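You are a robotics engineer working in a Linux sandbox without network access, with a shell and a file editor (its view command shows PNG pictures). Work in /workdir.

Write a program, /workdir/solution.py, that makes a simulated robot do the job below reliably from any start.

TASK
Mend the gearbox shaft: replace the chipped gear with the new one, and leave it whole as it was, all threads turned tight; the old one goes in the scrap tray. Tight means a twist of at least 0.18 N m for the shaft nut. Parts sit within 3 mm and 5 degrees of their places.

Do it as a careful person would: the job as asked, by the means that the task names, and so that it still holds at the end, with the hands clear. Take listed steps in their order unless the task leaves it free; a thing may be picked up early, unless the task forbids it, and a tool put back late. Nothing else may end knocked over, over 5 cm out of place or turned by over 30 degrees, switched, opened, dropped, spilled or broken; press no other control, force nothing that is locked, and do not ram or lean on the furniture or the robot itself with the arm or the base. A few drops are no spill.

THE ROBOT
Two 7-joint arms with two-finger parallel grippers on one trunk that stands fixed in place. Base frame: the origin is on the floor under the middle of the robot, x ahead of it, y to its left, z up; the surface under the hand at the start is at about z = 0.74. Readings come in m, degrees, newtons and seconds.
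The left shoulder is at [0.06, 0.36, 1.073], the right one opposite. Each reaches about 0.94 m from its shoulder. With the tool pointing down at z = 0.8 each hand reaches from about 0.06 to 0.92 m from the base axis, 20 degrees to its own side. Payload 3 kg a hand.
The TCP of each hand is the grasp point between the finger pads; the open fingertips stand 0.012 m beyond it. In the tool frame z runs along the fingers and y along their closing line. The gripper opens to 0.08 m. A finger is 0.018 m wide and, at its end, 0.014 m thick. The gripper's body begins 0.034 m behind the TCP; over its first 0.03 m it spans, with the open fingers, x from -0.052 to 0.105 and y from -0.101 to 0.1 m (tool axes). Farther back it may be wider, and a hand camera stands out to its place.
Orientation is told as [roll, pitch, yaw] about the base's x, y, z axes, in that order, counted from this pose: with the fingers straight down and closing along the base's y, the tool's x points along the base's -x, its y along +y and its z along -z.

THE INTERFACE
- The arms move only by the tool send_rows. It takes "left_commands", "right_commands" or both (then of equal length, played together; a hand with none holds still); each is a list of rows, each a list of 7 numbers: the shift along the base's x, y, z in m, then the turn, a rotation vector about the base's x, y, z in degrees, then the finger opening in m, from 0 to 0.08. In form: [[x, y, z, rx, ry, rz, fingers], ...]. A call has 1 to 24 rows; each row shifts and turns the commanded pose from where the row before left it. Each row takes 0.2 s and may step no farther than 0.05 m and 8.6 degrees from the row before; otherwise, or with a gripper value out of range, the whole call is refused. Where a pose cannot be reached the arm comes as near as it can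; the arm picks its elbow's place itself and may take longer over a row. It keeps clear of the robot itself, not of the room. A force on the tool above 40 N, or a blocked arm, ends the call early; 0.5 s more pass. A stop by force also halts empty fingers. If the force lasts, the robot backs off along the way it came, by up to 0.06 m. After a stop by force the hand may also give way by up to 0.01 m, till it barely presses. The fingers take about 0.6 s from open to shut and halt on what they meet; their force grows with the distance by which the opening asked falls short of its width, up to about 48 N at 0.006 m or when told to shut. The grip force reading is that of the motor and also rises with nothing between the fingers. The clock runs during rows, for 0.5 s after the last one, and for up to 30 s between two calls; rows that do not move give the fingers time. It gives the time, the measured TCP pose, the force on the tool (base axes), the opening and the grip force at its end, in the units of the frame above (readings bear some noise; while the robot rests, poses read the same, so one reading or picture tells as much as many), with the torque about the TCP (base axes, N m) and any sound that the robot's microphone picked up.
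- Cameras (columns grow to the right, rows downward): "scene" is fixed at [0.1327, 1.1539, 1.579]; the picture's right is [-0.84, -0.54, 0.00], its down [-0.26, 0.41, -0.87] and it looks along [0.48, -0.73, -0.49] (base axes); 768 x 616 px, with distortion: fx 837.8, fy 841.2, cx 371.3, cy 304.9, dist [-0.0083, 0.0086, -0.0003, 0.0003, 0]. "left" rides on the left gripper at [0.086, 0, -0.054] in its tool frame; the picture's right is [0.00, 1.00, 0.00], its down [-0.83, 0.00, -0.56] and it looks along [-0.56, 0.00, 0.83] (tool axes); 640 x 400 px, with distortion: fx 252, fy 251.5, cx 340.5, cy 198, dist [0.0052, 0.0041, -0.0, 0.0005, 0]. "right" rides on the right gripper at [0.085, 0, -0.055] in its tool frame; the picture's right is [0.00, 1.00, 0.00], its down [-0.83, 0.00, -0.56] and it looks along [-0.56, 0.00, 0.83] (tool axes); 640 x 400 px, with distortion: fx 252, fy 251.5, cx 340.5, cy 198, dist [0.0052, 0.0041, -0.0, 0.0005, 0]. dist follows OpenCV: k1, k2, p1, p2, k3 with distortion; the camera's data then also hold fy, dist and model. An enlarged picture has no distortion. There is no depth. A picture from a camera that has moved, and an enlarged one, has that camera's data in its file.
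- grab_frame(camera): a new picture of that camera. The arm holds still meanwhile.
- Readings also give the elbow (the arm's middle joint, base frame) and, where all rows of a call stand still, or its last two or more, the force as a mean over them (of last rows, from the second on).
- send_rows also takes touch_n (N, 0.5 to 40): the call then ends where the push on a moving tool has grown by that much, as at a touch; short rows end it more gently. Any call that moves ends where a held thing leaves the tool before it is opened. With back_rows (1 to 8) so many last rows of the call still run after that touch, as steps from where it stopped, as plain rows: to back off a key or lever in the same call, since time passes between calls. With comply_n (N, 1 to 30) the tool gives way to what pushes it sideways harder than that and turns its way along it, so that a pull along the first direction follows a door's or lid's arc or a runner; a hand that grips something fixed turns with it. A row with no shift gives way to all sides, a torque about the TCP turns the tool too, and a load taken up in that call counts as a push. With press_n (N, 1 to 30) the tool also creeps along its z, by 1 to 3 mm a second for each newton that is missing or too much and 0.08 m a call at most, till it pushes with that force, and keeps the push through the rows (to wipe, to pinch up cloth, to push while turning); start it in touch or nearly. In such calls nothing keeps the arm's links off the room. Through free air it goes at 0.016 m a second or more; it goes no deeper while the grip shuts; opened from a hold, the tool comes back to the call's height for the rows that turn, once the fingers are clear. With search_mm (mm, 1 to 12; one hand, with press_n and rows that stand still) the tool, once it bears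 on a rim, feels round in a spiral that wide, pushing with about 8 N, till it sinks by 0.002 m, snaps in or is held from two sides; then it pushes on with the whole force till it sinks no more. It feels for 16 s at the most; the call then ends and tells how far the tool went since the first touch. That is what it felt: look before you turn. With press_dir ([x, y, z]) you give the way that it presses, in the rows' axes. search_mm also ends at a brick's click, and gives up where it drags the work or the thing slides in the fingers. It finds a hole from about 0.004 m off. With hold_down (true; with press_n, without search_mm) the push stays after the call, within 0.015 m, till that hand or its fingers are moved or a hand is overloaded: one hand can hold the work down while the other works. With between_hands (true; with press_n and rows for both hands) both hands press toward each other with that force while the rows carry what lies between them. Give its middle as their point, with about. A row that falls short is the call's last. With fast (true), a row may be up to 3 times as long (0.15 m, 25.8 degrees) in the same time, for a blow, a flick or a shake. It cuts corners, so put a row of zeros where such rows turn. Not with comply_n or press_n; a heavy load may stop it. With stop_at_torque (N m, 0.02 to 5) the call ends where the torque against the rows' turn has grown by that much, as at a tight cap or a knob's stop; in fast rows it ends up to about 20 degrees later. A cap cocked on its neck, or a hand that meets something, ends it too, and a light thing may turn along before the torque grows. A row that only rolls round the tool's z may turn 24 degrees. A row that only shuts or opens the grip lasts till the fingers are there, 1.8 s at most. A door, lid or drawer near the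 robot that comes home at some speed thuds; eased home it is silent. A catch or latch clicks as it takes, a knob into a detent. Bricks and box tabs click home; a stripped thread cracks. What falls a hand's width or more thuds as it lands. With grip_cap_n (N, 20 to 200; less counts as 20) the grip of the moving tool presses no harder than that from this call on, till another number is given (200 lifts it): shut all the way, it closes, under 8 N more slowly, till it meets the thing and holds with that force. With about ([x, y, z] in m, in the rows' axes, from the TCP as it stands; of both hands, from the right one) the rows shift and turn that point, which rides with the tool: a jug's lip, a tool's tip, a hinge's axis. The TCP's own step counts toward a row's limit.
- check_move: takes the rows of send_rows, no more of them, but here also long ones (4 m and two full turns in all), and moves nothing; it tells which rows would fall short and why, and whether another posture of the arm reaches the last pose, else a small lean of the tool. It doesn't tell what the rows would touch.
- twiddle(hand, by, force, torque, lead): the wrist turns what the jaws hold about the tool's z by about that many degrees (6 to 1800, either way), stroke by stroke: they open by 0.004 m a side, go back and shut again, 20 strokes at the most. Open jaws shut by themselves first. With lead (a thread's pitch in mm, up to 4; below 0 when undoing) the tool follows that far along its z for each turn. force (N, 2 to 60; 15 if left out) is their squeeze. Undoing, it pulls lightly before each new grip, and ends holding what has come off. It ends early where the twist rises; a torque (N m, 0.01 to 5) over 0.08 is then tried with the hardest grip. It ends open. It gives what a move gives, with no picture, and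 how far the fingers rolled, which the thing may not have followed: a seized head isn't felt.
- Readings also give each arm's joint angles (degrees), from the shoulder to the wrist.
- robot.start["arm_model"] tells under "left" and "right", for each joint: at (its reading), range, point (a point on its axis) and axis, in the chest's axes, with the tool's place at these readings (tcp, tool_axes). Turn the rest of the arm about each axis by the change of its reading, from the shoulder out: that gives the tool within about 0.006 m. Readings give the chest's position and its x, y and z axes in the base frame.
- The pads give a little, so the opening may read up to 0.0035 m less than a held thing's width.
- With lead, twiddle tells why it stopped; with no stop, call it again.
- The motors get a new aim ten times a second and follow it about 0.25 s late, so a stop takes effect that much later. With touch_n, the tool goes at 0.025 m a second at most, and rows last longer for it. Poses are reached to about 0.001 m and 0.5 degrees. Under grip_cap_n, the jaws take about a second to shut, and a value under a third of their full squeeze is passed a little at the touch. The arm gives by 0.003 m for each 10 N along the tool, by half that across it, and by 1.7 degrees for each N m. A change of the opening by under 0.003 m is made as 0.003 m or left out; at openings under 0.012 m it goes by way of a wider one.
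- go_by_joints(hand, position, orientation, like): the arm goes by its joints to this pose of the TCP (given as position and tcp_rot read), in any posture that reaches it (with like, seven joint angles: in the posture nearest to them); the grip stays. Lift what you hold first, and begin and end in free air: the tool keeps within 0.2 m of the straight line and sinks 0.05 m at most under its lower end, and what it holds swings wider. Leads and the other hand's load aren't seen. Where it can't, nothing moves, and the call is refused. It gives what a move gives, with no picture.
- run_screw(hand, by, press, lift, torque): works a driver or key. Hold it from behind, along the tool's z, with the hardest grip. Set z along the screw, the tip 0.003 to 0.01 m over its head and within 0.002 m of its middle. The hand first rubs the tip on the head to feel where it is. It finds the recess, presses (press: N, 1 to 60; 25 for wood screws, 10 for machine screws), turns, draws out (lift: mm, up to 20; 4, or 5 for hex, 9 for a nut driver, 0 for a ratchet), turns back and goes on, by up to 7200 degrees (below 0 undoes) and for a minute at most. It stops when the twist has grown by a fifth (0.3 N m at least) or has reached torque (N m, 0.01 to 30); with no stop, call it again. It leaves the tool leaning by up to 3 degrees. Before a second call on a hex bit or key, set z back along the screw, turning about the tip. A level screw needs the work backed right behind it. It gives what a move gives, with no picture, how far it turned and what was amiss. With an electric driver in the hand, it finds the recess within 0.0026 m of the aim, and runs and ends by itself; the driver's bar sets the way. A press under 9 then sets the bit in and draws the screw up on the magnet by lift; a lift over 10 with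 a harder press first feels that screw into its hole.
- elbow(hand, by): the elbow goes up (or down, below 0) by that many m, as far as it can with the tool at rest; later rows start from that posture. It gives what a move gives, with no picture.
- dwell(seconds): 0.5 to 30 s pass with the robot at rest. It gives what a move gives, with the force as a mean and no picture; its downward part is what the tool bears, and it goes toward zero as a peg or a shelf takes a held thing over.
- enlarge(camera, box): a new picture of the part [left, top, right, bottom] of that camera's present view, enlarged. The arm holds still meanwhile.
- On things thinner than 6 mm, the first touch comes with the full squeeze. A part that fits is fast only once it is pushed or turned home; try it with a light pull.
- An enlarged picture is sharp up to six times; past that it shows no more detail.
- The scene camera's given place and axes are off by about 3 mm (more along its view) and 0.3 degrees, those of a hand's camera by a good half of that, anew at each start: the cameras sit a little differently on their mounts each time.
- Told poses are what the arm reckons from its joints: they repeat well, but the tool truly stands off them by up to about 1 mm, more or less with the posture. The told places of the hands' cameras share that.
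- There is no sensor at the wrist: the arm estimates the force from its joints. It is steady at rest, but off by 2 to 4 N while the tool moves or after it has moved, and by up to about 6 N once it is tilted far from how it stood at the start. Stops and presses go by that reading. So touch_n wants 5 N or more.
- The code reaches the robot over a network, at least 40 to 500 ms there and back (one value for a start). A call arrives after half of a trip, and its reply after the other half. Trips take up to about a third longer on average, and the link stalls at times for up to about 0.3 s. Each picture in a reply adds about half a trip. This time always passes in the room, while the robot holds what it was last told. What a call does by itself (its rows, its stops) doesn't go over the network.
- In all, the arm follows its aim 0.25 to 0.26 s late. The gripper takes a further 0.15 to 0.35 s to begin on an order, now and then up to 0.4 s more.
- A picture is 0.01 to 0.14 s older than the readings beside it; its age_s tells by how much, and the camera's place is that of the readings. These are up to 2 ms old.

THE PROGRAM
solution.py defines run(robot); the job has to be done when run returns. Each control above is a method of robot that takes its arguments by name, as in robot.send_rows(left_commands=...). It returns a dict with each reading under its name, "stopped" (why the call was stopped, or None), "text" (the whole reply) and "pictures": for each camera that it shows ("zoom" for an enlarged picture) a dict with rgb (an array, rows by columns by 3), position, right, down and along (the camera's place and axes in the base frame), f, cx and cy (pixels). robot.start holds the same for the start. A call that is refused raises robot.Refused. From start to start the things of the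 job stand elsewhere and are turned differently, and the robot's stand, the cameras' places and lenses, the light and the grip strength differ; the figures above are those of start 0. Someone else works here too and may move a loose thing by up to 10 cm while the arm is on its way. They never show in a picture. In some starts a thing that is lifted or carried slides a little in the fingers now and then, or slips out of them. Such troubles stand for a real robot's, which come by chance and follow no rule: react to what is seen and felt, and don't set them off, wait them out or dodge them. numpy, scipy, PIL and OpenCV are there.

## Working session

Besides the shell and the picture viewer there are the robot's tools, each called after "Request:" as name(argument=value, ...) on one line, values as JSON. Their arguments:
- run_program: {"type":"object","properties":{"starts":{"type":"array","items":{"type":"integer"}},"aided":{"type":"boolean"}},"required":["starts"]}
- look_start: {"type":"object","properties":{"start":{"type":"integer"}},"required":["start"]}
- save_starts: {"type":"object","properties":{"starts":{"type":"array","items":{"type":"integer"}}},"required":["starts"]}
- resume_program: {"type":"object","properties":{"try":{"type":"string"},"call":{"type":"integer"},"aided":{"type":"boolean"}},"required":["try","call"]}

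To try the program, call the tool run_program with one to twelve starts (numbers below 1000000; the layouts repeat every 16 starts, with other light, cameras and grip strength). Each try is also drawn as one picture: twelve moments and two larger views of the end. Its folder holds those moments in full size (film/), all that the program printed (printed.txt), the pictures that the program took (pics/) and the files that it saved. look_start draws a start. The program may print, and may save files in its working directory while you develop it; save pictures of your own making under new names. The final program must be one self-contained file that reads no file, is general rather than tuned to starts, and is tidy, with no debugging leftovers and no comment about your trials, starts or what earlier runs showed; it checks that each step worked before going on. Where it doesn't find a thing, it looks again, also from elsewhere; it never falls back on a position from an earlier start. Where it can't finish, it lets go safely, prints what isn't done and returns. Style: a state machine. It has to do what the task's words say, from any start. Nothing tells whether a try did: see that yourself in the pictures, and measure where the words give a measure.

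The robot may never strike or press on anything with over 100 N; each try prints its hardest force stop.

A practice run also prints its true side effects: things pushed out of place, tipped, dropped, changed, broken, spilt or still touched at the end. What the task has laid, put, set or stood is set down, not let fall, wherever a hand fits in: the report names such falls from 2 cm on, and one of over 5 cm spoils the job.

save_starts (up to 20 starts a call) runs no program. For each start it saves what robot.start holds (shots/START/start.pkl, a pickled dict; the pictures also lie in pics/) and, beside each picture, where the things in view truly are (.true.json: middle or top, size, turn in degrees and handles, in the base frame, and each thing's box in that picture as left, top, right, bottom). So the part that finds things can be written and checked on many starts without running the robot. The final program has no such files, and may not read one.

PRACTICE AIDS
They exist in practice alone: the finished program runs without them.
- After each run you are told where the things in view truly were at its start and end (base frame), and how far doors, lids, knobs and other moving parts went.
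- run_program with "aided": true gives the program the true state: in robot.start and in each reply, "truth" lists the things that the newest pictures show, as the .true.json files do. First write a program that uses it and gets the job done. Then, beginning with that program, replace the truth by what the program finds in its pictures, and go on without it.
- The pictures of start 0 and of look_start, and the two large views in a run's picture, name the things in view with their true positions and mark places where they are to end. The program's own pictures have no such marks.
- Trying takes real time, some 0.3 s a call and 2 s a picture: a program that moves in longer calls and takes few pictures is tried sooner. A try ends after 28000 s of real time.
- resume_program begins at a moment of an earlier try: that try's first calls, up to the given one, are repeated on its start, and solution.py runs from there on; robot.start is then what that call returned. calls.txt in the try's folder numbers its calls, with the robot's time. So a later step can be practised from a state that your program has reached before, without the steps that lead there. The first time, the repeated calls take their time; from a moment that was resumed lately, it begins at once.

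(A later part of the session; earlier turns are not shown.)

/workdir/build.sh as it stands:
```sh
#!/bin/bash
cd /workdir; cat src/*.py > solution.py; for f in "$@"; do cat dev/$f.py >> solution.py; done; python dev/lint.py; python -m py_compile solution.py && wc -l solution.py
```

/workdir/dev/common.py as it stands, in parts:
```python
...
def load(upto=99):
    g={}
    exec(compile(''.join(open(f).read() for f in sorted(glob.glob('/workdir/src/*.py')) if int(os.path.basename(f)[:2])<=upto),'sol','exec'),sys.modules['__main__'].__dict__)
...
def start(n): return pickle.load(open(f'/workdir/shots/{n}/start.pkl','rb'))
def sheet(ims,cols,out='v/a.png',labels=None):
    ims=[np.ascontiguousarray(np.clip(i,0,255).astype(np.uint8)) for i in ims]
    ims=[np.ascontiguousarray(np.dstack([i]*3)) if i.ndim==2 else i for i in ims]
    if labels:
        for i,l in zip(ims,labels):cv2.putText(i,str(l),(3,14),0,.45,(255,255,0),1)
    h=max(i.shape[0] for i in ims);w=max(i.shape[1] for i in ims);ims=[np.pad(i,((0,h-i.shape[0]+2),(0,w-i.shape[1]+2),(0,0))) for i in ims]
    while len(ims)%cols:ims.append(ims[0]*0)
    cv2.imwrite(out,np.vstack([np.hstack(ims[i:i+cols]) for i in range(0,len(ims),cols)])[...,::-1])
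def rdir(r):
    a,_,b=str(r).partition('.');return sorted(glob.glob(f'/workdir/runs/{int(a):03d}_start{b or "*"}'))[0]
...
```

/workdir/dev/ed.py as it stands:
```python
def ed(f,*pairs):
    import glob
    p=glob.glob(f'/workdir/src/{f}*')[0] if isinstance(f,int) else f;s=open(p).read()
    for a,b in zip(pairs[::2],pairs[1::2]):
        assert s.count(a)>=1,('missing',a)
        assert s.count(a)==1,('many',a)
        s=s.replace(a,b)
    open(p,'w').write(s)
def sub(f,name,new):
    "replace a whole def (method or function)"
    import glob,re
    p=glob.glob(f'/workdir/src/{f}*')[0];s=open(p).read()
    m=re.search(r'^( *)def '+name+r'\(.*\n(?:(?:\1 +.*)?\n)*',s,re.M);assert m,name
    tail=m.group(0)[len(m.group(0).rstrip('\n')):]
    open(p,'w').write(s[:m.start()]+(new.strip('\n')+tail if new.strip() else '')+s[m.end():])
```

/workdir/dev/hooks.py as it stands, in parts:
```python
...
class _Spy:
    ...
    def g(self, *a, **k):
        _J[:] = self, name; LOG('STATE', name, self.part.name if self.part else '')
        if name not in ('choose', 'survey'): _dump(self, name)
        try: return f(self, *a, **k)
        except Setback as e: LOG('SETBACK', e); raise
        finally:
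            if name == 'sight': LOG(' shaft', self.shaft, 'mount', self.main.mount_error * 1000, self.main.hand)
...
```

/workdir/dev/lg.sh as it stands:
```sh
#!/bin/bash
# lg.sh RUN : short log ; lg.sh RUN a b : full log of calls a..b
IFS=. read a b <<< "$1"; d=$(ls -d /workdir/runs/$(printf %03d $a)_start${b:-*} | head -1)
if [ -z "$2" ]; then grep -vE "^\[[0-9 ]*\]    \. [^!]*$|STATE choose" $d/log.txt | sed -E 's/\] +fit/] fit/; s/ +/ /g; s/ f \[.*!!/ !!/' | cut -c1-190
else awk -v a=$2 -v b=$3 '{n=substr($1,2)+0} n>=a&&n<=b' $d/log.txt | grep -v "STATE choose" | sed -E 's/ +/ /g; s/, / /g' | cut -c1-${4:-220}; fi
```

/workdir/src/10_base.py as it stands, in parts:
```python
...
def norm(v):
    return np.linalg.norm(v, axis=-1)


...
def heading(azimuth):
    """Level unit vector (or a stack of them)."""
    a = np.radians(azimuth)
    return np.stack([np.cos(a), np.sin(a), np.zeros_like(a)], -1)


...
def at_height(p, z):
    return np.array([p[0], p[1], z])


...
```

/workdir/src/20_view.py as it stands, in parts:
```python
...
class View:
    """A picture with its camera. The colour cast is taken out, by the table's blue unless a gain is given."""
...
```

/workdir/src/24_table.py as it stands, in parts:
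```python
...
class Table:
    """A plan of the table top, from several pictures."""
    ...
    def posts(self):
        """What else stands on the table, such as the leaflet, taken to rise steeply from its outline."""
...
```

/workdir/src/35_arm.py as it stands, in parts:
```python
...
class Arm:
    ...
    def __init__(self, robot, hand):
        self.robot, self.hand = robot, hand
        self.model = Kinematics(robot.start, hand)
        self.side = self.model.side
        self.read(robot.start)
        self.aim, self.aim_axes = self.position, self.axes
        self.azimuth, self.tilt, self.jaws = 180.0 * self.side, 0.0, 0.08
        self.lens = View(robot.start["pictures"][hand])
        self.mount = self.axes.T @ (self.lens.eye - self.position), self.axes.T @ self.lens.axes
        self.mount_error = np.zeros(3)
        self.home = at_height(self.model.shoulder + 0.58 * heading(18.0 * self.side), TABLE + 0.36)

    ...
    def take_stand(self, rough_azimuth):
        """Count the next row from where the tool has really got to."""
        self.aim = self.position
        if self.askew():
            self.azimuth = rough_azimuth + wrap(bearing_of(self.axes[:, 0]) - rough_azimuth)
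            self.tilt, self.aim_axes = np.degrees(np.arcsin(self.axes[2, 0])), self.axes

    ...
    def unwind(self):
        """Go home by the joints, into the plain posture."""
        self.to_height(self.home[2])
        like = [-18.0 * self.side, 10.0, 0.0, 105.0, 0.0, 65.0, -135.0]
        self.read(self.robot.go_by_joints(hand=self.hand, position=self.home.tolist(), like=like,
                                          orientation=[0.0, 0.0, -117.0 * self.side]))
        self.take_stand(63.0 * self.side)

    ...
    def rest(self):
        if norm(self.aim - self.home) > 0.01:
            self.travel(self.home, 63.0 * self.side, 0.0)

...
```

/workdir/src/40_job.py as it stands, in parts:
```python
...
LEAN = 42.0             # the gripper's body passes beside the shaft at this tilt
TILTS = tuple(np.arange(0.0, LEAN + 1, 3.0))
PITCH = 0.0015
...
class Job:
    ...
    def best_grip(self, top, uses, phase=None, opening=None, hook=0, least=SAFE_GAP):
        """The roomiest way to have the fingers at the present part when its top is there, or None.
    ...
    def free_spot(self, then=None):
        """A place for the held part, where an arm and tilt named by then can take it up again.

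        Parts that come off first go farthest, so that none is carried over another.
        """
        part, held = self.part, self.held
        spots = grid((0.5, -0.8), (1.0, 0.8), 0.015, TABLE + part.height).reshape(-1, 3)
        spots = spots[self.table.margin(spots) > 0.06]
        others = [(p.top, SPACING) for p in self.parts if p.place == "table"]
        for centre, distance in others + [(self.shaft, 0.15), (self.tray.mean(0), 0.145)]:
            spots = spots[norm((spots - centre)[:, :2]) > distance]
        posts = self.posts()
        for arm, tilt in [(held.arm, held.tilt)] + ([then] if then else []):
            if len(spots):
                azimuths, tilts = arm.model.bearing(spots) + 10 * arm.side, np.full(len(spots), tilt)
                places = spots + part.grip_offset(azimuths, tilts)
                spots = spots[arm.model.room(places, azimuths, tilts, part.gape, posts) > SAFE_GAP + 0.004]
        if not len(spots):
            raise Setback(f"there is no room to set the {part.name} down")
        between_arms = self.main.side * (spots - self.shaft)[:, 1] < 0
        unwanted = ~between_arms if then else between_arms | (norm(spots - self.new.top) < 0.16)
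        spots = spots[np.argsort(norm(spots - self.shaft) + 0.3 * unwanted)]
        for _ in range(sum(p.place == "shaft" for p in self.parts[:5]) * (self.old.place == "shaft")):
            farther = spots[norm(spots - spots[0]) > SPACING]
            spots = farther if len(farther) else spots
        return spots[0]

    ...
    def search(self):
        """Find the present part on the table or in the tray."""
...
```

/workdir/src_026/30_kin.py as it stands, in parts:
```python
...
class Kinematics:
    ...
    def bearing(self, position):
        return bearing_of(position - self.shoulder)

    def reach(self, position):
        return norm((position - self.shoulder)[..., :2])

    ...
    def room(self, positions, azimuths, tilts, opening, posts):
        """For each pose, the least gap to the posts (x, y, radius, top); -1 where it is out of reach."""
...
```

Request:
resume_program(try="026_start9", call=192, aided=true)

```text
start 9: the program ran to its end; ended at 507 s after 58 calls; force stops 0; side effects: none; picture: runs/028_start9/film.png
truly, at the start (base frame, m): large gear middle [0.77, -0.03, 0.778], turned -90.0 degrees; brass synchro ring middle [0.77, -0.03, 0.785], turned -90.0 degrees; synchro hub middle [0.77, -0.03, 0.795], turned -90.0 degrees; brass synchro ring middle [0.77, -0.03, 0.805], turned -90.0 degrees; new gear middle [0.858, -0.064, 0.751], turned -120.0 degrees; black spacer middle [0.77, -0.03, 0.831], turned -90.0 degrees; small gear middle [0.77, -0.03, 0.849], turned -90.0 degrees; brass synchro ring middle [0.77, -0.03, 0.856], turned -90.0 degrees; synchro hub middle [0.77, -0.03, 0.866], turned -90.0 degrees; ball bearing middle [0.77, -0.03, 0.88], turned -90.0 degrees; shaft nut middle [0.77, -0.03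, 0.895], turned -90.0 degrees; chipped gear middle [0.77, -0.03, 0.813], turned -90.0 degrees; scrap tray top [0.655, -0.175, 0.744], turned -115.0 degrees; scrap tray middle [0.655, -0.175, 0.755], turned -115.0 degrees
truly, at the end (base frame, m): large gear middle [0.77, -0.03, 0.778], turned -90.0 degrees; brass synchro ring middle [0.77, -0.03, 0.785], turned -90.0 degrees; synchro hub middle [0.77, -0.03, 0.795], turned -90.0 degrees; brass synchro ring middle [0.77, -0.03, 0.805], turned -90.0 degrees; new gear middle [0.636, 0.039, 0.751], turned -92.0 degrees; black spacer middle [0.845, -0.23, 0.747], turned -105.0 degrees; small gear middle [0.77, -0.306, 0.751], turned -110.0 degrees; brass synchro ring middle [0.77, -0.306, 0.758], turned -110.0 degrees; synchro hub middle [0.934, -0.306, 0.749], turned -111.0 degrees; ball bearing middle [0.62, -0.32, 0.747], turned -111.0 degrees; shaft nut middle [0.769, -0.411, 0.746], turned -104.0 degrees; chipped gear middle [0.652, -0.177, 0.755], turned -87.0 degrees; scrap tray top [0.655, -0.175, 0.744], turned -115.0 degrees; top left locker door middle [0.804, -0.851, 1.357], turned to 0.0 degrees (shut 0.0, open 105.0)
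truly, parts that move: top left locker door turns from 0 (shut) to 105 (open) degrees: 0 at the start, 0 to 0 on the way, 0 at the end
fetch: the new gear is not where it was
the new gear is not to be found
Not done: the shaft nut is not in its place; the ball bearing is not in its place; the synchro hub is not in its place; the small gear is not in its place; the spacer is not in its place; the new gear is not in its place; the nut has not been tightened
calls 250 sim 507 real 132
```

```bash
cd /workdir && dev/lg.sh 28.9 192 201 200; dev/lg.sh 28.9 202 250 200 | grep " \. " | sed -E 's/ f \[.*q \[/ q [/' | cut -c1-150
```

```text
[192 0] STATE fetch new gear
[193 362] . l 4 d [107.3 60.2 0. ] 18.0 p [0.6117 0.54 1.1001] f [-0.1 -0.3 -0.7] tz -0.01 o 0.08 0.0 q [ 7 5 -26 109 2 67 -137]
[194 363] . r 4 d [-1.7 -1.7 0. ] 10.0 p [0.6332 0.0381 0.9409] f [0.6 1.3 0.4] tz 0.07 o 0.08 0.1 q [-125 -28 164 115 40 2 -209] !! right hand out of reach approached as far as the arm can: row 4 (ro
[195 365] . r 5 d [ -0. 0. 159.1] 0.0 p [0.6322 0.0382 1.0999] f [1.4 0.8 0.9] tz 0.04 o 0.08 0.1 q [-105 -15 139 113 20 20 -191]
[196 370] . r 1 d [0 0 0] 0 p [ 0.6111 -0.539 1.0999] f [0.2 0.2 0.7] tz 0.07 o 0.08 0.0 q [ -10 4 -8 109 0 67 -136]
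[197 374] . r 18 d [ 20.6 576.7 -159.9] 98.0 p [0.6321 0.0382 0.9395] f [1.2 1.5 -0.7] tz 0.09 o 0.08 0.0 q [ 31 28 -3 115 -50 -8 -134]
[198 376] . r 6 d [ 0. 0. -138.5] 0.0 p [0.6326 0.0379 0.8017] f [-0.5 0.5 1.4] tz -0.1 o 0.08 0.1 q [ 49 50 -23 110 -36 -24 -136]
[199 376] fit #1 new gear [0.635 0.0398 0.762 ] moved [ 0. -0.2 -0.3] yaw 3.2 lean 0.0 sup 0.92/0.84 ERR [-1. 0.8 0. ] yaw -92.0 tilt 0
[199 376] SETBACK the new gear is not where it was
[199 376] STATE recover new gear
[200 378] . r 2 d [0. 0. 0.2] 0.0 p [0.6325 0.0378 0.8017] f [-0.6 0.6 1.4] tz -0.09 o 0.08 0.1 q [ 49 50 -23 110 -36 -24 -136]
[201 382] . r 14 d [ 0. 0. 138.3] 0.0 p [0.6316 0.0374 0.939 ] f [0.5 1.4 0.8] tz 0.05 o 0.08 0.0 q [ 31 28 -3 115 -50 -8 -134]
[201 382] STATE search new gear
[202 384] . r 4 d [-18.3 -12.7 120. ] -10.0 p [0.6145 0.0256 1.0602] q [ 9 12 26 117 -26 22 -150]
[205 389] . r 2 d [ 24.5 -38.3 0. ] -4.0 p [ 0.6388 -0.0136 1.0601] q [ 7 12 24 117 -25 22 -151]
[208 395] . r 6 d [ -7.8 185.4 0. ] 12.0 p [0.631 0.1723 1.0601] q [ 24 31 23 91 -33 30 -148]
[210 404] . r 21 d [ -18.7 -711.4 40. ] -96.0 p [ 0.612 -0.5394 1.0999] q [ -18 5 0 108 0 67 -135]
[211 409] . l 16 d [ 159.7 -499.3 -40. ] -77.0 p [0.771 0.0412 1.0592] q [ 26 28 -2 93 -12 25 -161]
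[214 417] . l 16 d [-159.7 499.3 40. ] 77.0 p [0.6119 0.54 1.0997] q [ 3 5 -22 109 2 67 -136]
[215 420] . r 11 d [ 77.3 346.9 -40. ] 68.0 p [ 0.6895 -0.1922 1.0599] q [ -1 9 17 117 -13 32 -160]
[218 427] . r 11 d [ -77.3 -346.9 40. ] -68.0 p [ 0.6122 -0.5386 1.1003] q [ -18 4 0 108 1 67 -135]
[219 430] . l 12 d [ 209.3 -331.4 -40. ] -64.0 p [0.8214 0.2081 1.0609] q [ 17 28 -6 94 -8 25 -163]
[222 438] . l 12 d [-209.3 331.4 40. ] 64.0 p [0.6114 0.5385 1.0995] q [ 5 4 -23 109 2 66 -136]
[223 441] . r 12 d [209.3 331.4 -40. ] 64.0 p [ 0.8215 -0.2075 1.0606] q [ 2 28 11 93 -22 27 -154]
[227 448] . r 12 d [-209.3 -331.4 40. ] -64.0 p [ 0.6121 -0.5385 1.0994] q [ -17 4 -1 109 0 67 -135]
[228 451] . l 8 d [ 92.1 -136.3 -40. ] -49.0 p [0.7035 0.403 1.0595] q [ 10 8 -13 117 -4 34 -167]
[230 456] . l 4 d [116.5 -4.9 0. ] -1.0 p [0.8193 0.3985 1.0595] q [ 11 25 -15 99 0 23 -168]
[232 463] . l 9 d [-208.5 141.2 40. ] 50.0 p [0.6115 0.5392 1.0993] q [ 8 5 -27 109 2 66 -136]
[233 465] . r 8 d [ 92.1 136.3 -40. ] 49.0 p [ 0.7041 -0.4024 1.0605] q [ -10 8 7 116 -9 35 -163]
[236 472] . r 4 d [116.5 4.9 0. ] 1.0 p [ 0.8207 -0.3978 1.0601] q [ -7 25 5 98 -17 25 -157]
[240 479] . r 9 d [-208.5 -141.2 40. ] -50.0 p [ 0.6115 -0.5383 1.1001] q [ -15 4 -3 109 1 67 -135]
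[241 481] . l 6 d [ 59.6 65.2 -40. ] -31.0 p [0.671 0.6037 1.0595] q [ 3 10 -25 118 -2 27 -168]
[243 486] . l 4 d [135.9 -20.4 0. ] -5.0 p [0.8061 0.5843 1.0596] q [ 2 30 -21 93 7 25 -172]
[245 492] . l 8 d [-195.5 -44.9 40. ] 36.0 p [0.6108 0.5391 1.0993] q [ 12 5 -31 109 3 66 -137]
[246 495] . r 6 d [ 59.6 -65.2 -40. ] 31.0 p [ 0.6716 -0.604 1.0591] q [ -18 9 -4 117 -8 28 -163]
[248 500] . r 4 d [135.9 20.4 0. ] 5.0 p [ 0.8064 -0.5841 1.0593] q [ -12 28 -5 93 -9 26 -162]
[250 507] . r 8 d [-195.5 44.9 40. ] -36.0 p [ 0.6119 -0.5388 1.0995] q [ -10 4 -8 109 1 66 -135]
```

```bash
cd /workdir && python - <<'E'
import sys;sys.path.insert(0,'/workdir/dev')
from common import *;load(30)
ims=[]
for n in range(16):
    s=start(n);T=Table([View(p) for p in s['pictures'].values()]+[View(s['pictures']['scene'])])
    P=T.points[T.bare];o=[]
    for f in glob.glob(f'shots/{n}/pics/*.true.json'):
        j=json.load(open(f));j=j if isinstance(j,list) else j.get('things',j)
        for t in j:
            if not re.search('gear|synchro|spacer|bearing|nut|tray',t['name']):o.append((t['name'],t.get('centre') or t.get('top')))
    print(n,P.min(0)[:2],P.max(0)[:2],dict(o))
    ims.append(cv2.resize(s['pictures']['scene']['rgb'],(330,265),interpolation=cv2.INTER_AREA))
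sheet(ims,4,'v/a.png',list(range(16)))
E
```

```text
0 [ 0.525 -0.445] [1.095 0.76 ] {}
1 [ 0.545 -0.42 ] [1.095 0.77 ] {}
2 [ 0.54 -0.42] [1.095 0.77 ] {}
3 [ 0.54 -0.43] [1.095 0.77 ] {}
4 [ 0.545 -0.425] [1.095 0.765] {}
5 [ 0.54  -0.425] [1.095 0.64 ] {}
6 [ 0.54 -0.43] [1.095 0.715] {}
7 [ 0.545 -0.425] [1.095 0.765] {}
8 [ 0.545 -0.45 ] [1.095 0.71 ] {}
9 [ 0.53 -0.62] [1.095 0.535] {}
10 [ 0.54  -0.435] [1.095 0.78 ] {}
11 [ 0.545 -0.445] [1.095 0.76 ] {}
12 [ 0.54 -0.42] [1.095 0.76 ] {}
13 [ 0.545 -0.43 ] [1.095 0.77 ] {}
14 [ 0.59  -0.475] [1.095 0.72 ] {}
15 [ 0.54 -0.44] [1.095 0.76 ] {}
```

View /workdir/v/a.png

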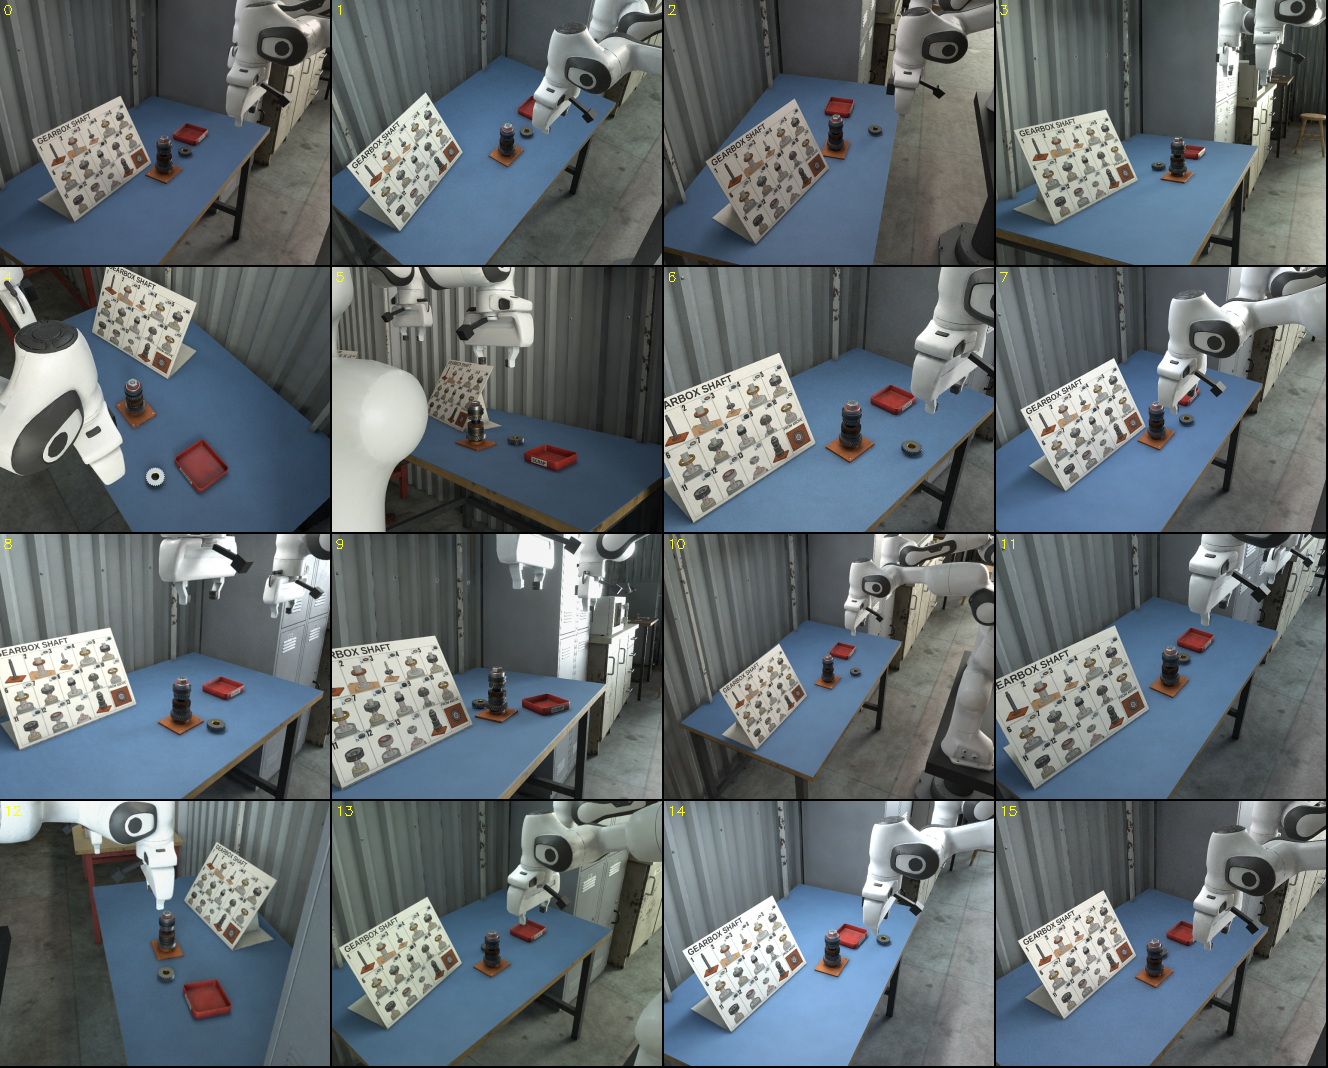

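```bash
cd /workdir && python - <<'E'
import sys;sys.path.insert(0,'dev')
from ed import *
ed(35,'0.58 * heading(18.0 * self.side)','0.63 * heading(5.0 * self.side)','[-18.0 * self.side, 10.0, 0.0, 105.0, 0.0, 65.0, -135.0]','[-5.0 * self.side, 13.0, 0.0, 100.0, 0.0, 67.0, -135.0]',
'-117.0 * self.side','-130.0 * self.side','self.take_stand(63.0','self.take_stand(50.0','self.home, 63.0','self.home, 50.0')
E
cat >> dev/common.py <<'E'
def job_at(r,call):
    import io,zlib,base64
    G=sys.modules['__main__'].__dict__
    class U(pickle.Unpickler):
        def persistent_load(s,k):return None if k=='robot' else G[k]
    l=[l for l in open(rdir(r)+'/states.txt') if l.startswith(f'{call} ')][0]
    j=G['Job'].__new__(G['Job']);j.__dict__.update(U(io.BytesIO(zlib.decompress(base64.b64decode(l.split()[3])))).load());return j
E
python - <<'E'
import sys,time;sys.path.insert(0,'/workdir/dev')
from common import *;load()
j=job_at('26.5',186);print(j.part.top,len(j.posts()))
for lim in (38,30,24):
  for a in j.arms:a.model.low[3]=lim
  for T in (42,60,75):
    t0=time.time();u=[(a,np.arange(0,T+1,3.)) for a in j.arms]
    gs=[j.best_grip(j.part.top,u)]+[j.best_grip(j.part.top,u,opening=.08,hook=h,least=.005) for h in (1,-1)]
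    print(lim,T,[g and (g.arm.hand,round(g.azimuth-g.arm.model.bearing(j.part.top)),g.tilt,round(g.merit,3)) for g in gs],round(time.time()-t0,1))
m=j.arms[0].model
for lim in (38,30,24):
  m.low[3]=lim;o=[]
  for t in (0,10,20,30,42,50,60,70):
    R=np.arange(.6,1,.005);P=np.array([at_height(m.shoulder+r*heading(-10.),.758) for r in R]);ok=m.room(P,R*0,R*0+t,.08,[])>0;o.append((t,round(R[ok].min(),3),round(R[ok].max(),3)) if ok.any() else t)
  print(lim,np.array(o).tolist())
E
```

```text
[0.9101 0.1174 0.7623] 458
38 42 [None, None, None] 1.4
38 60 [None, None, ('left', 10, np.float64(48.0), np.float64(0.008))] 1.7
38 75 [None, None, ('left', 10, np.float64(48.0), np.float64(0.008))] 2.2
30 42 [None, None, ('left', 10, np.float64(42.0), np.float64(0.005))] 1.4
30 60 [None, None, ('left', 10, np.float64(48.0), np.float64(0.008))] 1.7
30 75 [None, None, ('left', 10, np.float64(48.0), np.float64(0.008))] 2.1
24 42 [None, None, ('left', 10, np.float64(42.0), np.float64(0.005))] 1.4
24 60 [None, None, ('left', 10, np.float64(48.0), np.float64(0.008))] 1.7
24 75 [None, None, ('left', 10, np.float64(48.0), np.float64(0.008))] 2.2Traceback (most recent call last):
  File "<stdin>", line 15, in <module>
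ValueError: setting an array element with a sequence. The requested array has an inhomogeneous shape after 1 dimensions. The detected shape was (8,) + inhomogeneous part.
```

```bash
cd /workdir && python - <<'E'
import sys,time;sys.path.insert(0,'/workdir/dev')
from common import *;load()
j=job_at('26.5',186)
m=j.arms[0].model
for lim in (38,30,24):
  m.low[3]=lim;o=[]
  for t in (0,10,20,30,42,46,50,55,60,70):
    R=np.arange(.4,1,.005);P=np.array([at_height(m.shoulder+r*heading(-10.),.758) for r in R]);rm=m.room(P,R*0,R*0+t,.08,[]);ok=rm>0;o.append(f'{t}: {R[ok].min():.3f}-{R[ok].max():.3f} ({rm.max():.3f})' if ok.any() else t)
  print(lim,*o)
E
```

```text
38 0: 0.400-0.795 (0.161) 10: 0.400-0.825 (0.149) 20: 0.400-0.850 (0.123) 30: 0.510-0.870 (0.090) 42: 0.645-0.885 (0.045) 46: 0.685-0.885 (0.027) 50: 0.720-0.885 (0.010) 55 60 70
30 0: 0.400-0.795 (0.161) 10: 0.400-0.830 (0.149) 20: 0.400-0.855 (0.123) 30: 0.510-0.875 (0.091) 42: 0.645-0.885 (0.044) 46: 0.685-0.890 (0.028) 50: 0.720-0.890 (0.011) 55 60 70
24 0: 0.400-0.795 (0.161) 10: 0.400-0.830 (0.149) 20: 0.400-0.855 (0.123) 30: 0.510-0.875 (0.091) 42: 0.645-0.885 (0.044) 46: 0.685-0.890 (0.028) 50: 0.720-0.890 (0.011) 55 60 70
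```

```bash
cd /workdir && python - <<'E'
import sys;sys.path.insert(0,'dev')
from ed import *
ed(40,'np.arange(0.0, LEAN + 1, 3.0)','np.arange(0.0, 49, 3.0)',
'''        spots = spots[np.argsort(norm(spots - self.shaft) + 0.3 * unwanted)]''','''        unwanted |= held.arm.model.reach(spots) > 0.79
        spots = spots[np.argsort(norm(spots - self.shaft) + 0.3 * unwanted)]''')
E
./build.sh hooks
```

```text
unused ['STATES']
long 329 121
long 1081 125
1277 solution.py
```

Request:
run_program(starts=[3,5,6,7,8,9,10,11,12,15], aided=true)

```text
start 3: the program ran to its end; ended at 737 s after 363 calls; force stops 0; side effects: none; picture: runs/029_start3/film.png
truly, at the start (base frame, m): large gear middle [0.77, 0.17, 0.778], turned -90.0 degrees; brass synchro ring middle [0.77, 0.17, 0.785], turned -90.0 degrees; synchro hub middle [0.77, 0.17, 0.795], turned -90.0 degrees; brass synchro ring middle [0.77, 0.17, 0.805], turned -90.0 degrees; new gear middle [0.875, 0.119, 0.751], turned -6.0 degrees; black spacer middle [0.77, 0.17, 0.831], turned -90.0 degrees; small gear middle [0.77, 0.17, 0.849], turned -90.0 degrees; brass synchro ring middle [0.77, 0.17, 0.856], turned -90.0 degrees; synchro hub middle [0.77, 0.17, 0.866], turned -90.0 degrees; ball bearing middle [0.77, 0.17, 0.88], turned -90.0 degrees; shaft nut middle [0.77, 0.17, 0.895], turned -90.0 degrees; chipped gear middle [0.77, 0.17, 0.813], turned -90.0 degrees; scrap tray top [0.82, -0.13, 0.744], turned -90.0 degrees; scrap tray middle [0.82, -0.13, 0.755], turned -90.0 degrees
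truly, at the end (base frame, m): large gear middle [0.77, 0.17, 0.778], turned -90.0 degrees; brass synchro ring middle [0.77, 0.17, 0.785], turned -90.0 degrees; synchro hub middle [0.77, 0.17, 0.795], turned -90.0 degrees; brass synchro ring middle [0.77, 0.17, 0.805], turned -90.0 degrees; new gear middle [0.77, 0.17, 0.813], turned -28.0 degrees; black spacer middle [0.77, 0.17, 0.831], turned -80.0 degrees; small gear middle [0.771, 0.17, 0.849], turned -108.0 degrees; brass synchro ring middle [0.771, 0.169, 0.856], turned -109.0 degrees; synchro hub middle [0.77, 0.17, 0.866], turned -90.0 degrees; ball bearing middle [0.77, 0.17, 0.88], turned -86.0 degrees; shaft nut middle [0.77, 0.17, 0.895], turned -95.0 degrees; chipped gear middle [0.82, -0.13, 0.755], turned -104.0 degrees; scrap tray top [0.82, -0.13, 0.744], turned -90.0 degrees; top left locker door middle [0.804, -0.651, 1.357], turned to 0.0 degrees (shut 0.0, open 105.0); leaflet middle [1.021, 0.469, 0.873], turned -99.0 degrees
truly, parts that move: top left locker door turns from 0 (shut) to 105 (open) degrees: 0 at the start, 0 to 0 on the way, 0 at the end
fetch: the chipped gear is not where it was
slide_on: the ball bearing is not in the fingers
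calls 363 sim 736 real 1024

start 5: the program ran to its end; ended at 675 s after 328 calls; force stops 0; side effects: none; picture: runs/029_start5/film.png
truly, at the start (base frame, m): large gear middle [0.77, 0.17, 0.778], turned -90.0 degrees; brass synchro ring middle [0.77, 0.17, 0.785], turned -90.0 degrees; synchro hub middle [0.77, 0.17, 0.795], turned -90.0 degrees; brass synchro ring middle [0.77, 0.17, 0.805], turned -90.0 degrees; new gear middle [0.882, 0.073, 0.751], turned -108.0 degrees; black spacer middle [0.77, 0.17, 0.831], turned -90.0 degrees; small gear middle [0.77, 0.17, 0.849], turned -90.0 degrees; brass synchro ring middle [0.77, 0.17, 0.856], turned -90.0 degrees; synchro hub middle [0.77, 0.17, 0.866], turned -90.0 degrees; ball bearing middle [0.77, 0.17, 0.88], turned -90.0 degrees; shaft nut middle [0.77, 0.17, 0.895], turned -90.0 degrees; chipped gear middle [0.77, 0.17, 0.813], turned -90.0 degrees; scrap tray top [0.82, -0.13, 0.744], turned -90.0 degrees
truly, at the end (base frame, m): large gear middle [0.77, 0.17, 0.778], turned -90.0 degrees; brass synchro ring middle [0.77, 0.17, 0.785], turned -90.0 degrees; synchro hub middle [0.77, 0.17, 0.795], turned -90.0 degrees; brass synchro ring middle [0.77, 0.17, 0.805], turned -90.0 degrees; new gear middle [0.77, 0.17, 0.813], turned -129.0 degrees; black spacer middle [0.77, 0.17, 0.831], turned -90.0 degrees; small gear middle [0.77, 0.17, 0.849], turned -90.0 degrees; brass synchro ring middle [0.77, 0.17, 0.856], turned -90.0 degrees; synchro hub middle [0.77, 0.17, 0.866], turned -89.0 degrees; ball bearing middle [0.77, 0.17, 0.88], turned -90.0 degrees; shaft nut middle [0.77, 0.17, 0.895], turned 86.0 degrees; chipped gear middle [0.819, -0.131, 0.755],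 turned -87.0 degrees; scrap tray top [0.82, -0.13, 0.744], turned -90.0 degrees; leaflet middle [0.97, 0.503, 0.873], turned -102.0 degrees
slide_on: the shaft nut is not in the fingers
calls 328 sim 675 real 980

start 6: the program ran to its end; ended at 547 s after 238 calls; force stops 0; side effects: none; picture: runs/029_start6/film.png
truly, at the start (base frame, m): large gear middle [0.77, 0.17, 0.778], turned -90.0 degrees; synchro hub middle [0.77, 0.17, 0.795], turned -90.0 degrees; brass synchro ring middle [0.77, 0.17, 0.805], turned -90.0 degrees; new gear middle [0.621, 0.06, 0.751], turned -43.0 degrees; black spacer middle [0.77, 0.17, 0.831], turned -90.0 degrees; small gear middle [0.77, 0.17, 0.849], turned -90.0 degrees; brass synchro ring middle [0.77, 0.17, 0.856], turned -90.0 degrees; synchro hub middle [0.77, 0.17, 0.866], turned -90.0 degrees; ball bearing middle [0.77, 0.17, 0.88], turned -90.0 degrees; shaft nut middle [0.77, 0.17, 0.895], turned -90.0 degrees; chipped gear middle [0.77, 0.17, 0.813], turned -90.0 degrees; scrap tray top [0.82, -0.13, 0.744], turned -90.0 degrees
truly, at the end (base frame, m): large gear middle [0.77, 0.17, 0.778], turned -90.0 degrees; synchro hub middle [0.77, 0.17, 0.795], turned -90.0 degrees; brass synchro ring middle [0.77, 0.17, 0.805], turned -90.0 degrees; new gear middle [0.77, 0.17, 0.813], turned -40.0 degrees; black spacer middle [0.742, 0.262, 0.756], turned 13.0 degrees; small gear middle [0.785, 0.551, 0.751], turned -60.0 degrees; brass synchro ring middle [0.785, 0.551, 0.758], turned -60.0 degrees; synchro hub middle [0.68, 0.581, 0.749], turned -55.0 degrees; ball bearing middle [0.725, 0.461, 0.747], turned -66.0 degrees; shaft nut middle [0.62, 0.491, 0.746], turned 54.0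 degrees; chipped gear middle [0.819, -0.128, 0.755], turned -87.0 degrees; scrap tray top [0.82, -0.13, 0.744], turned -90.0 degrees; top left locker door middle [0.804, -0.651, 1.357], turned to 0.0 degrees (shut 0.0, open 105.0); leaflet middle [0.95, 0.448, 0.873], turned -90.0 degrees
truly, parts that move: top left locker door turns from 0 (shut) to 105 (open) degrees: 0 at the start, 0 to 0 on the way, 0 at the end
slide_on: the spacer is not in the fingers
the spacer is not to be found
Not done: the shaft nut is not in its place; the ball bearing is not in its place; the synchro hub is not in its place; the small gear is not in its place; the spacer is not in its place; the nut has not been tightened
calls 238 sim 546 real 751

start 7: the program ran to its end; ended at 621 s after 321 calls; force stops 0; side effects: none; picture: runs/029_start7/film.png
truly, at the start (base frame, m): large gear middle [0.77, 0.17, 0.778], turned -90.0 degrees; synchro hub middle [0.77, 0.17, 0.795], turned -90.0 degrees; brass synchro ring middle [0.77, 0.17, 0.805], turned -90.0 degrees; new gear middle [0.714, 0.027, 0.751], turned 102.0 degrees; black spacer middle [0.77, 0.17, 0.831], turned -90.0 degrees; small gear middle [0.77, 0.17, 0.849], turned -90.0 degrees; synchro hub middle [0.77, 0.17, 0.866], turned -90.0 degrees; ball bearing middle [0.77, 0.17, 0.88], turned -90.0 degrees; shaft nut middle [0.77, 0.17, 0.895], turned -90.0 degrees; chipped gear middle [0.77, 0.17, 0.813], turned -90.0 degrees; scrap tray top [0.82, -0.13, 0.744], turned -90.0 degrees; scrap tray middle [0.82, -0.13, 0.755], turned -90.0 degrees
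truly, at the end (base frame, m): large gear middle [0.77, 0.17, 0.778], turned -90.0 degrees; synchro hub middle [0.77, 0.17, 0.795], turned -90.0 degrees; brass synchro ring middle [0.77, 0.17, 0.805], turned -90.0 degrees; new gear middle [0.77, 0.17, 0.813], turned 116.0 degrees; black spacer middle [0.77, 0.17, 0.831], turned -81.0 degrees; small gear middle [0.77, 0.17, 0.849], turned -90.0 degrees; brass synchro ring middle [0.77, 0.17, 0.856], turned -90.0 degrees; synchro hub middle [0.77, 0.17, 0.866], turned -90.0 degrees; ball bearing middle [0.77, 0.17, 0.88], turned -90.0 degrees; shaft nut middle [0.77, 0.17, 0.895], turned 145.0 degrees; chipped gear middle [0.821, -0.129, 0.755], turned -90.0 degrees; scrap tray top [0.82, -0.13, 0.744], turned -90.0 degrees; top left locker door middle [0.804, -0.651, 1.357], turned to 0.0 degrees (shut 0.0, open 105.0); leaflet middle [0.956, 0.34, 0.873], turned -96.0 degrees
truly, parts that move: top left locker door turns from 0 (shut) to 105 (open) degrees: 0 at the start, 0 to 0 on the way, 0 at the end
slide_on: the synchro hub is not in the fingers
calls 321 sim 621 real 913

start 8: the program ran to its end; ended at 602 s after 307 calls; force stops 0; side effects: none; picture: runs/029_start8/film.png
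truly, at the start (base frame, m): large gear middle [0.77, 0.17, 0.778], turned -90.0 degrees; brass synchro ring middle [0.77, 0.17, 0.785], turned -90.0 degrees; synchro hub middle [0.77, 0.17, 0.795], turned -90.0 degrees; brass synchro ring middle [0.77, 0.17, 0.805], turned -90.0 degrees; new gear middle [0.667, 0.117, 0.751], turned -2.0 degrees; black spacer middle [0.77, 0.17, 0.831], turned -90.0 degrees; small gear middle [0.77, 0.17, 0.849], turned -90.0 degrees; brass synchro ring middle [0.77, 0.17, 0.856], turned -90.0 degrees; synchro hub middle [0.77, 0.17, 0.866], turned -90.0 degrees; ball bearing middle [0.77, 0.17, 0.88], turned -90.0 degrees; shaft nut middle [0.77, 0.17, 0.895], turned -90.0 degrees; chipped gear middle [0.77, 0.17, 0.813], turned -90.0 degrees; scrap tray top [0.82, -0.13, 0.744], turned -90.0 degrees; scrap tray middle [0.82, -0.13, 0.755], turned -90.0 degrees
truly, at the end (base frame, m): large gear middle [0.77, 0.17, 0.778], turned -90.0 degrees; brass synchro ring middle [0.77, 0.17, 0.785], turned -90.0 degrees; synchro hub middle [0.77, 0.17, 0.795], turned -90.0 degrees; brass synchro ring middle [0.77, 0.17, 0.805], turned -90.0 degrees; new gear middle [0.77, 0.17, 0.813], turned 9.0 degrees; black spacer middle [0.77, 0.17, 0.831], turned -90.0 degrees; small gear middle [0.77, 0.17, 0.849], turned -70.0 degrees; brass synchro ring middle [0.77, 0.17, 0.856], turned -70.0 degrees; synchro hub middle [0.77, 0.17, 0.866], turned -90.0 degrees; ball bearing middle [0.77, 0.17, 0.88], turned -90.0 degrees; shaft nut middle [0.77, 0.17, 0.895], turned -95.0 degrees; chipped gear middle [0.819, -0.131, 0.755], turned -75.0 degrees; scrap tray top [0.82, -0.13, 0.744], turned -90.0 degrees; top left locker door middle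 [0.804, -0.651, 1.357], turned to 0.0 degrees (shut 0.0, open 105.0)
truly, parts that move: top left locker door turns from 0 (shut) to 105 (open) degrees: 0 at the start, 0 to 0 on the way, 0 at the end
fetch: the shaft nut is not where it was
calls 307 sim 602 real 909

start 9: the program ran to its end; ended at 589 s after 300 calls; force stops 0; side effects: none; picture: runs/029_start9/film.png
truly, at the start (base frame, m): large gear middle [0.77, -0.03, 0.778], turned -90.0 degrees; brass synchro ring middle [0.77, -0.03, 0.785], turned -90.0 degrees; synchro hub middle [0.77, -0.03, 0.795], turned -90.0 degrees; brass synchro ring middle [0.77, -0.03, 0.805], turned -90.0 degrees; new gear middle [0.858, -0.064, 0.751], turned -120.0 degrees; black spacer middle [0.77, -0.03, 0.831], turned -90.0 degrees; small gear middle [0.77, -0.03, 0.849], turned -90.0 degrees; brass synchro ring middle [0.77, -0.03, 0.856], turned -90.0 degrees; synchro hub middle [0.77, -0.03, 0.866], turned -90.0 degrees; ball bearing middle [0.77, -0.03, 0.88], turned -90.0 degrees; shaft nut middle [0.77, -0.03, 0.895], turned -90.0 degrees; chipped gear middle [0.77, -0.03, 0.813], turned -90.0 degrees; scrap tray top [0.655, -0.175, 0.744], turned -115.0 degrees; scrap tray middle [0.655, -0.175, 0.755], turned -115.0 degrees
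truly, at the end (base frame, m): large gear middle [0.77, -0.03, 0.778], turned -90.0 degrees; brass synchro ring middle [0.77, -0.03, 0.785], turned -90.0 degrees; synchro hub middle [0.77, -0.03, 0.795], turned -90.0 degrees; brass synchro ring middle [0.77, -0.03, 0.805], turned -90.0 degrees; new gear middle [0.77, -0.03, 0.813], turned -95.0 degrees; black spacer middle [0.77, -0.03, 0.831], turned -30.0 degrees; small gear middle [0.77, -0.03, 0.849], turned -90.0 degrees; brass synchro ring middle [0.77, -0.03, 0.856], turned -90.0 degrees; synchro hub middle [0.77, -0.03, 0.866], turned -90.0 degrees; ball bearing middle [0.77, -0.03, 0.88], turned -120.0 degrees; shaft nut middle [0.77, -0.03, 0.895], turned -75.0 degrees; chipped gear middle [0.654, -0.175, 0.755], turned -127.0 degrees; scrap tray top [0.655, -0.175, 0.744], turned -115.0 degrees; leaflet middle [0.902, 0.291, 0.873], turned -95.0 degrees; scrap tray middle [0.655, -0.175, 0.755], turned -115.0 degrees
truly, parts that move: bottom left locker door turns from 0 (shut) to 105 (open) degrees: 0 at the start, 0 to 0 on the way, 0 at the end
calls 300 sim 589 real 884

start 10: the program ran to its end; ended at 624 s after 331 calls; force stops 0; side effects: none; picture: runs/029_start10/film.png
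truly, at the start (base frame, m): large gear middle [0.77, 0.17, 0.778], turned -90.0 degrees; synchro hub middle [0.77, 0.17, 0.795], turned -90.0 degrees; brass synchro ring middle [0.77, 0.17, 0.805], turned -90.0 degrees; new gear middle [0.665, 0.041, 0.751], turned -10.0 degrees; black spacer middle [0.77, 0.17, 0.831], turned -90.0 degrees; small gear middle [0.77, 0.17, 0.849], turned -90.0 degrees; synchro hub middle [0.77, 0.17, 0.866], turned -90.0 degrees; ball bearing middle [0.77, 0.17, 0.88], turned -90.0 degrees; shaft nut middle [0.77, 0.17, 0.895], turned -90.0 degrees; chipped gear middle [0.77, 0.17, 0.813], turned -90.0 degrees; scrap tray top [0.82, -0.13, 0.744], turned -90.0 degrees
truly, at the end (base frame, m): 
truly, parts that move: top left locker door turns from 0 (shut) to 105 (open) degrees: 0 at the start, 0 to 0 on the way, 0 at the end
park: the shaft nut is not in the fingers
park: the ball bearing is not in the fingers
fetch: the chipped gear is not where it was
fetch: the shaft nut is not where it was
calls 331 sim 624 real 929

start 11: the program ran to its end; ended at 627 s after 318 calls; force stops 0; side effects: none; picture: runs/029_start11/film.png
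truly, at the start (base frame, m): large gear middle [0.77, 0.17, 0.778], turned -90.0 degrees; synchro hub middle [0.77, 0.17, 0.795], turned -90.0 degrees; brass synchro ring middle [0.77, 0.17, 0.805], turned -90.0 degrees; new gear middle [0.8, 0.017, 0.751], turned 116.0 degrees; black spacer middle [0.77, 0.17, 0.831], turned -90.0 degrees; small gear middle [0.77, 0.17, 0.849], turned -90.0 degrees; brass synchro ring middle [0.77, 0.17, 0.856], turned -90.0 degrees; synchro hub middle [0.77, 0.17, 0.866], turned -90.0 degrees; ball bearing middle [0.77, 0.17, 0.88], turned -90.0 degrees; shaft nut middle [0.77, 0.17, 0.895], turned -90.0 degrees; chipped gear middle [0.77, 0.17, 0.813], turned -90.0 degrees; scrap tray top [0.82, -0.13, 0.744], turned -90.0 degrees; scrap tray middle [0.82, -0.13, 0.755], turned -90.0 degrees
truly, at the end (base frame, m): large gear middle [0.77, 0.17, 0.778], turned -90.0 degrees; synchro hub middle [0.77, 0.17, 0.795], turned -90.0 degrees; brass synchro ring middle [0.77, 0.17, 0.805], turned -90.0 degrees; new gear middle [0.77, 0.17, 0.813], turned 69.0 degrees; black spacer middle [0.77, 0.17, 0.831], turned -89.0 degrees; small gear middle [0.77, 0.169, 0.849], turned -100.0 degrees; brass synchro ring middle [0.77, 0.169, 0.856], turned -100.0 degrees; synchro hub middle [0.77, 0.17, 0.866], turned -90.0 degrees; ball bearing middle [0.77, 0.17, 0.88], turned -90.0 degrees; shaft nut middle [0.77, 0.17, 0.895], turned -95.0 degrees; chipped gear middle [0.823, -0.129, 0.755], turned -98.0 degrees; scrap tray top [0.82, -0.13, 0.744], turned -90.0 degrees; top left locker door middle [0.804, -0.651, 1.357], turned to 0.0 degrees (shut 0.0, open 105.0); leaflet middle [0.898, 0.555, 0.873], turned -102.0 degrees
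truly, parts that move: top left locker door turns from 0 (shut) to 105 (open) degrees: 0 at the start, 0 to 0 on the way, 0 at the end
fetch: the chipped gear is not where it was
calls 318 sim 627 real 924

start 12: the program ran to its end; ended at 673 s after 327 calls; force stops 0; side effects: none; picture: runs/029_start12/film.png
truly, at the start (base frame, m): large gear middle [0.77, 0.17, 0.778], turned -90.0 degrees; synchro hub middle [0.77, 0.17, 0.795], turned -90.0 degrees; brass synchro ring middle [0.77, 0.17, 0.805], turned -90.0 degrees; new gear middle [0.727, 0.014, 0.751], turned -82.0 degrees; black spacer middle [0.77, 0.17, 0.831], turned -90.0 degrees; small gear middle [0.77, 0.17, 0.849], turned -90.0 degrees; brass synchro ring middle [0.77, 0.17, 0.856], turned -90.0 degrees; synchro hub middle [0.77, 0.17, 0.866], turned -90.0 degrees; ball bearing middle [0.77, 0.17, 0.88], turned -90.0 degrees; shaft nut middle [0.77, 0.17, 0.895], turned -90.0 degrees; chipped gear middle [0.77, 0.17, 0.813], turned -90.0 degrees; scrap tray top [0.82, -0.13, 0.744], turned -90.0 degrees; scrap tray middle [0.82, -0.13, 0.755], turned -90.0 degrees
truly, at the end (base frame, m): large gear middle [0.77, 0.17, 0.778], turned -90.0 degrees; synchro hub middle [0.77, 0.17, 0.795], turned -90.0 degrees; brass synchro ring middle [0.77, 0.17, 0.805], turned -90.0 degrees; new gear middle [0.77, 0.17, 0.813], turned -69.0 degrees; black spacer middle [0.77, 0.17, 0.831], turned -90.0 degrees; small gear middle [0.77, 0.17, 0.849], turned -149.0 degrees; brass synchro ring middle [0.771, 0.17, 0.856], turned -149.0 degrees; synchro hub middle [0.77, 0.17, 0.866], turned -90.0 degrees; ball bearing middle [0.77, 0.17, 0.88], turned -87.0 degrees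; shaft nut middle [0.77, 0.17, 0.895], turned -95.0 degrees; chipped gear middle [0.821, -0.128, 0.755], turned -88.0 degrees; scrap tray top [0.82, -0.13, 0.744], turned -90.0 degrees; top left locker door middle [0.804, -0.651, 1.357], turned to 0.0 degrees (shut 0.0, open 105.0)
truly, parts that move: top left locker door turns from 0 (shut) to 105 (open) degrees: 0 at the start, 0 to 0 on the way, 0 at the end
pull_off: the hand could not rise
recover: the hand could not rise
recover: the hand could not rise
calls 327 sim 673 real 948

start 15: the program ran to its end; ended at 618 s after 309 calls; force stops 0; side effects: none; picture: runs/029_start15/film.png
truly, at the start (base frame, m): large gear middle [0.77, 0.17, 0.778], turned -90.0 degrees; synchro hub middle [0.77, 0.17, 0.795], turned -90.0 degrees; brass synchro ring middle [0.77, 0.17, 0.805], turned -90.0 degrees; new gear middle [0.825, 0.054, 0.751], turned -41.0 degrees; black spacer middle [0.77, 0.17, 0.831], turned -90.0 degrees; small gear middle [0.77, 0.17, 0.849], turned -90.0 degrees; synchro hub middle [0.77, 0.17, 0.866], turned -90.0 degrees; ball bearing middle [0.77, 0.17, 0.88], turned -90.0 degrees; shaft nut middle [0.77, 0.17, 0.895], turned -90.0 degrees; chipped gear middle [0.77, 0.17, 0.813], turned -90.0 degrees; scrap tray top [0.82, -0.13, 0.744], turned -90.0 degrees
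truly, at the end (base frame, m): large gear middle [0.77, 0.17, 0.778], turned -90.0 degrees; synchro hub middle [0.77, 0.17, 0.795], turned -90.0 degrees; brass synchro ring middle [0.77, 0.17, 0.805], turned -90.0 degrees; new gear middle [0.77, 0.169, 0.813], turned -80.0 degrees; black spacer middle [0.77, 0.169, 0.831], turned -80.0 degrees; small gear middle [0.77, 0.17, 0.849], turned -90.0 degrees; brass synchro ring middle [0.77, 0.17, 0.856], turned -90.0 degrees; synchro hub middle [0.77, 0.17, 0.866], turned -90.0 degrees; ball bearing middle [0.77, 0.17, 0.88], turned -90.0 degrees; shaft nut middle [0.77, 0.17, 0.895], turned -95.0 degrees; chipped gear middle [0.818, -0.13, 0.755], turned -87.0 degrees; scrap tray top [0.82, -0.13, 0.744], turned -90.0 degrees; top left locker door middle [0.804, -0.651, 1.357], turned to 0.0 degrees (shut 0.0, open 105.0); leaflet middle [0.986, 0.333, 0.873], turned -87.0 degrees
truly, parts that move: top left locker door turns from 0 (shut) to 105 (open) degrees: 0 at the start, 0 to 0 on the way, 0 at the end
calls 309 sim 618 real 904
```

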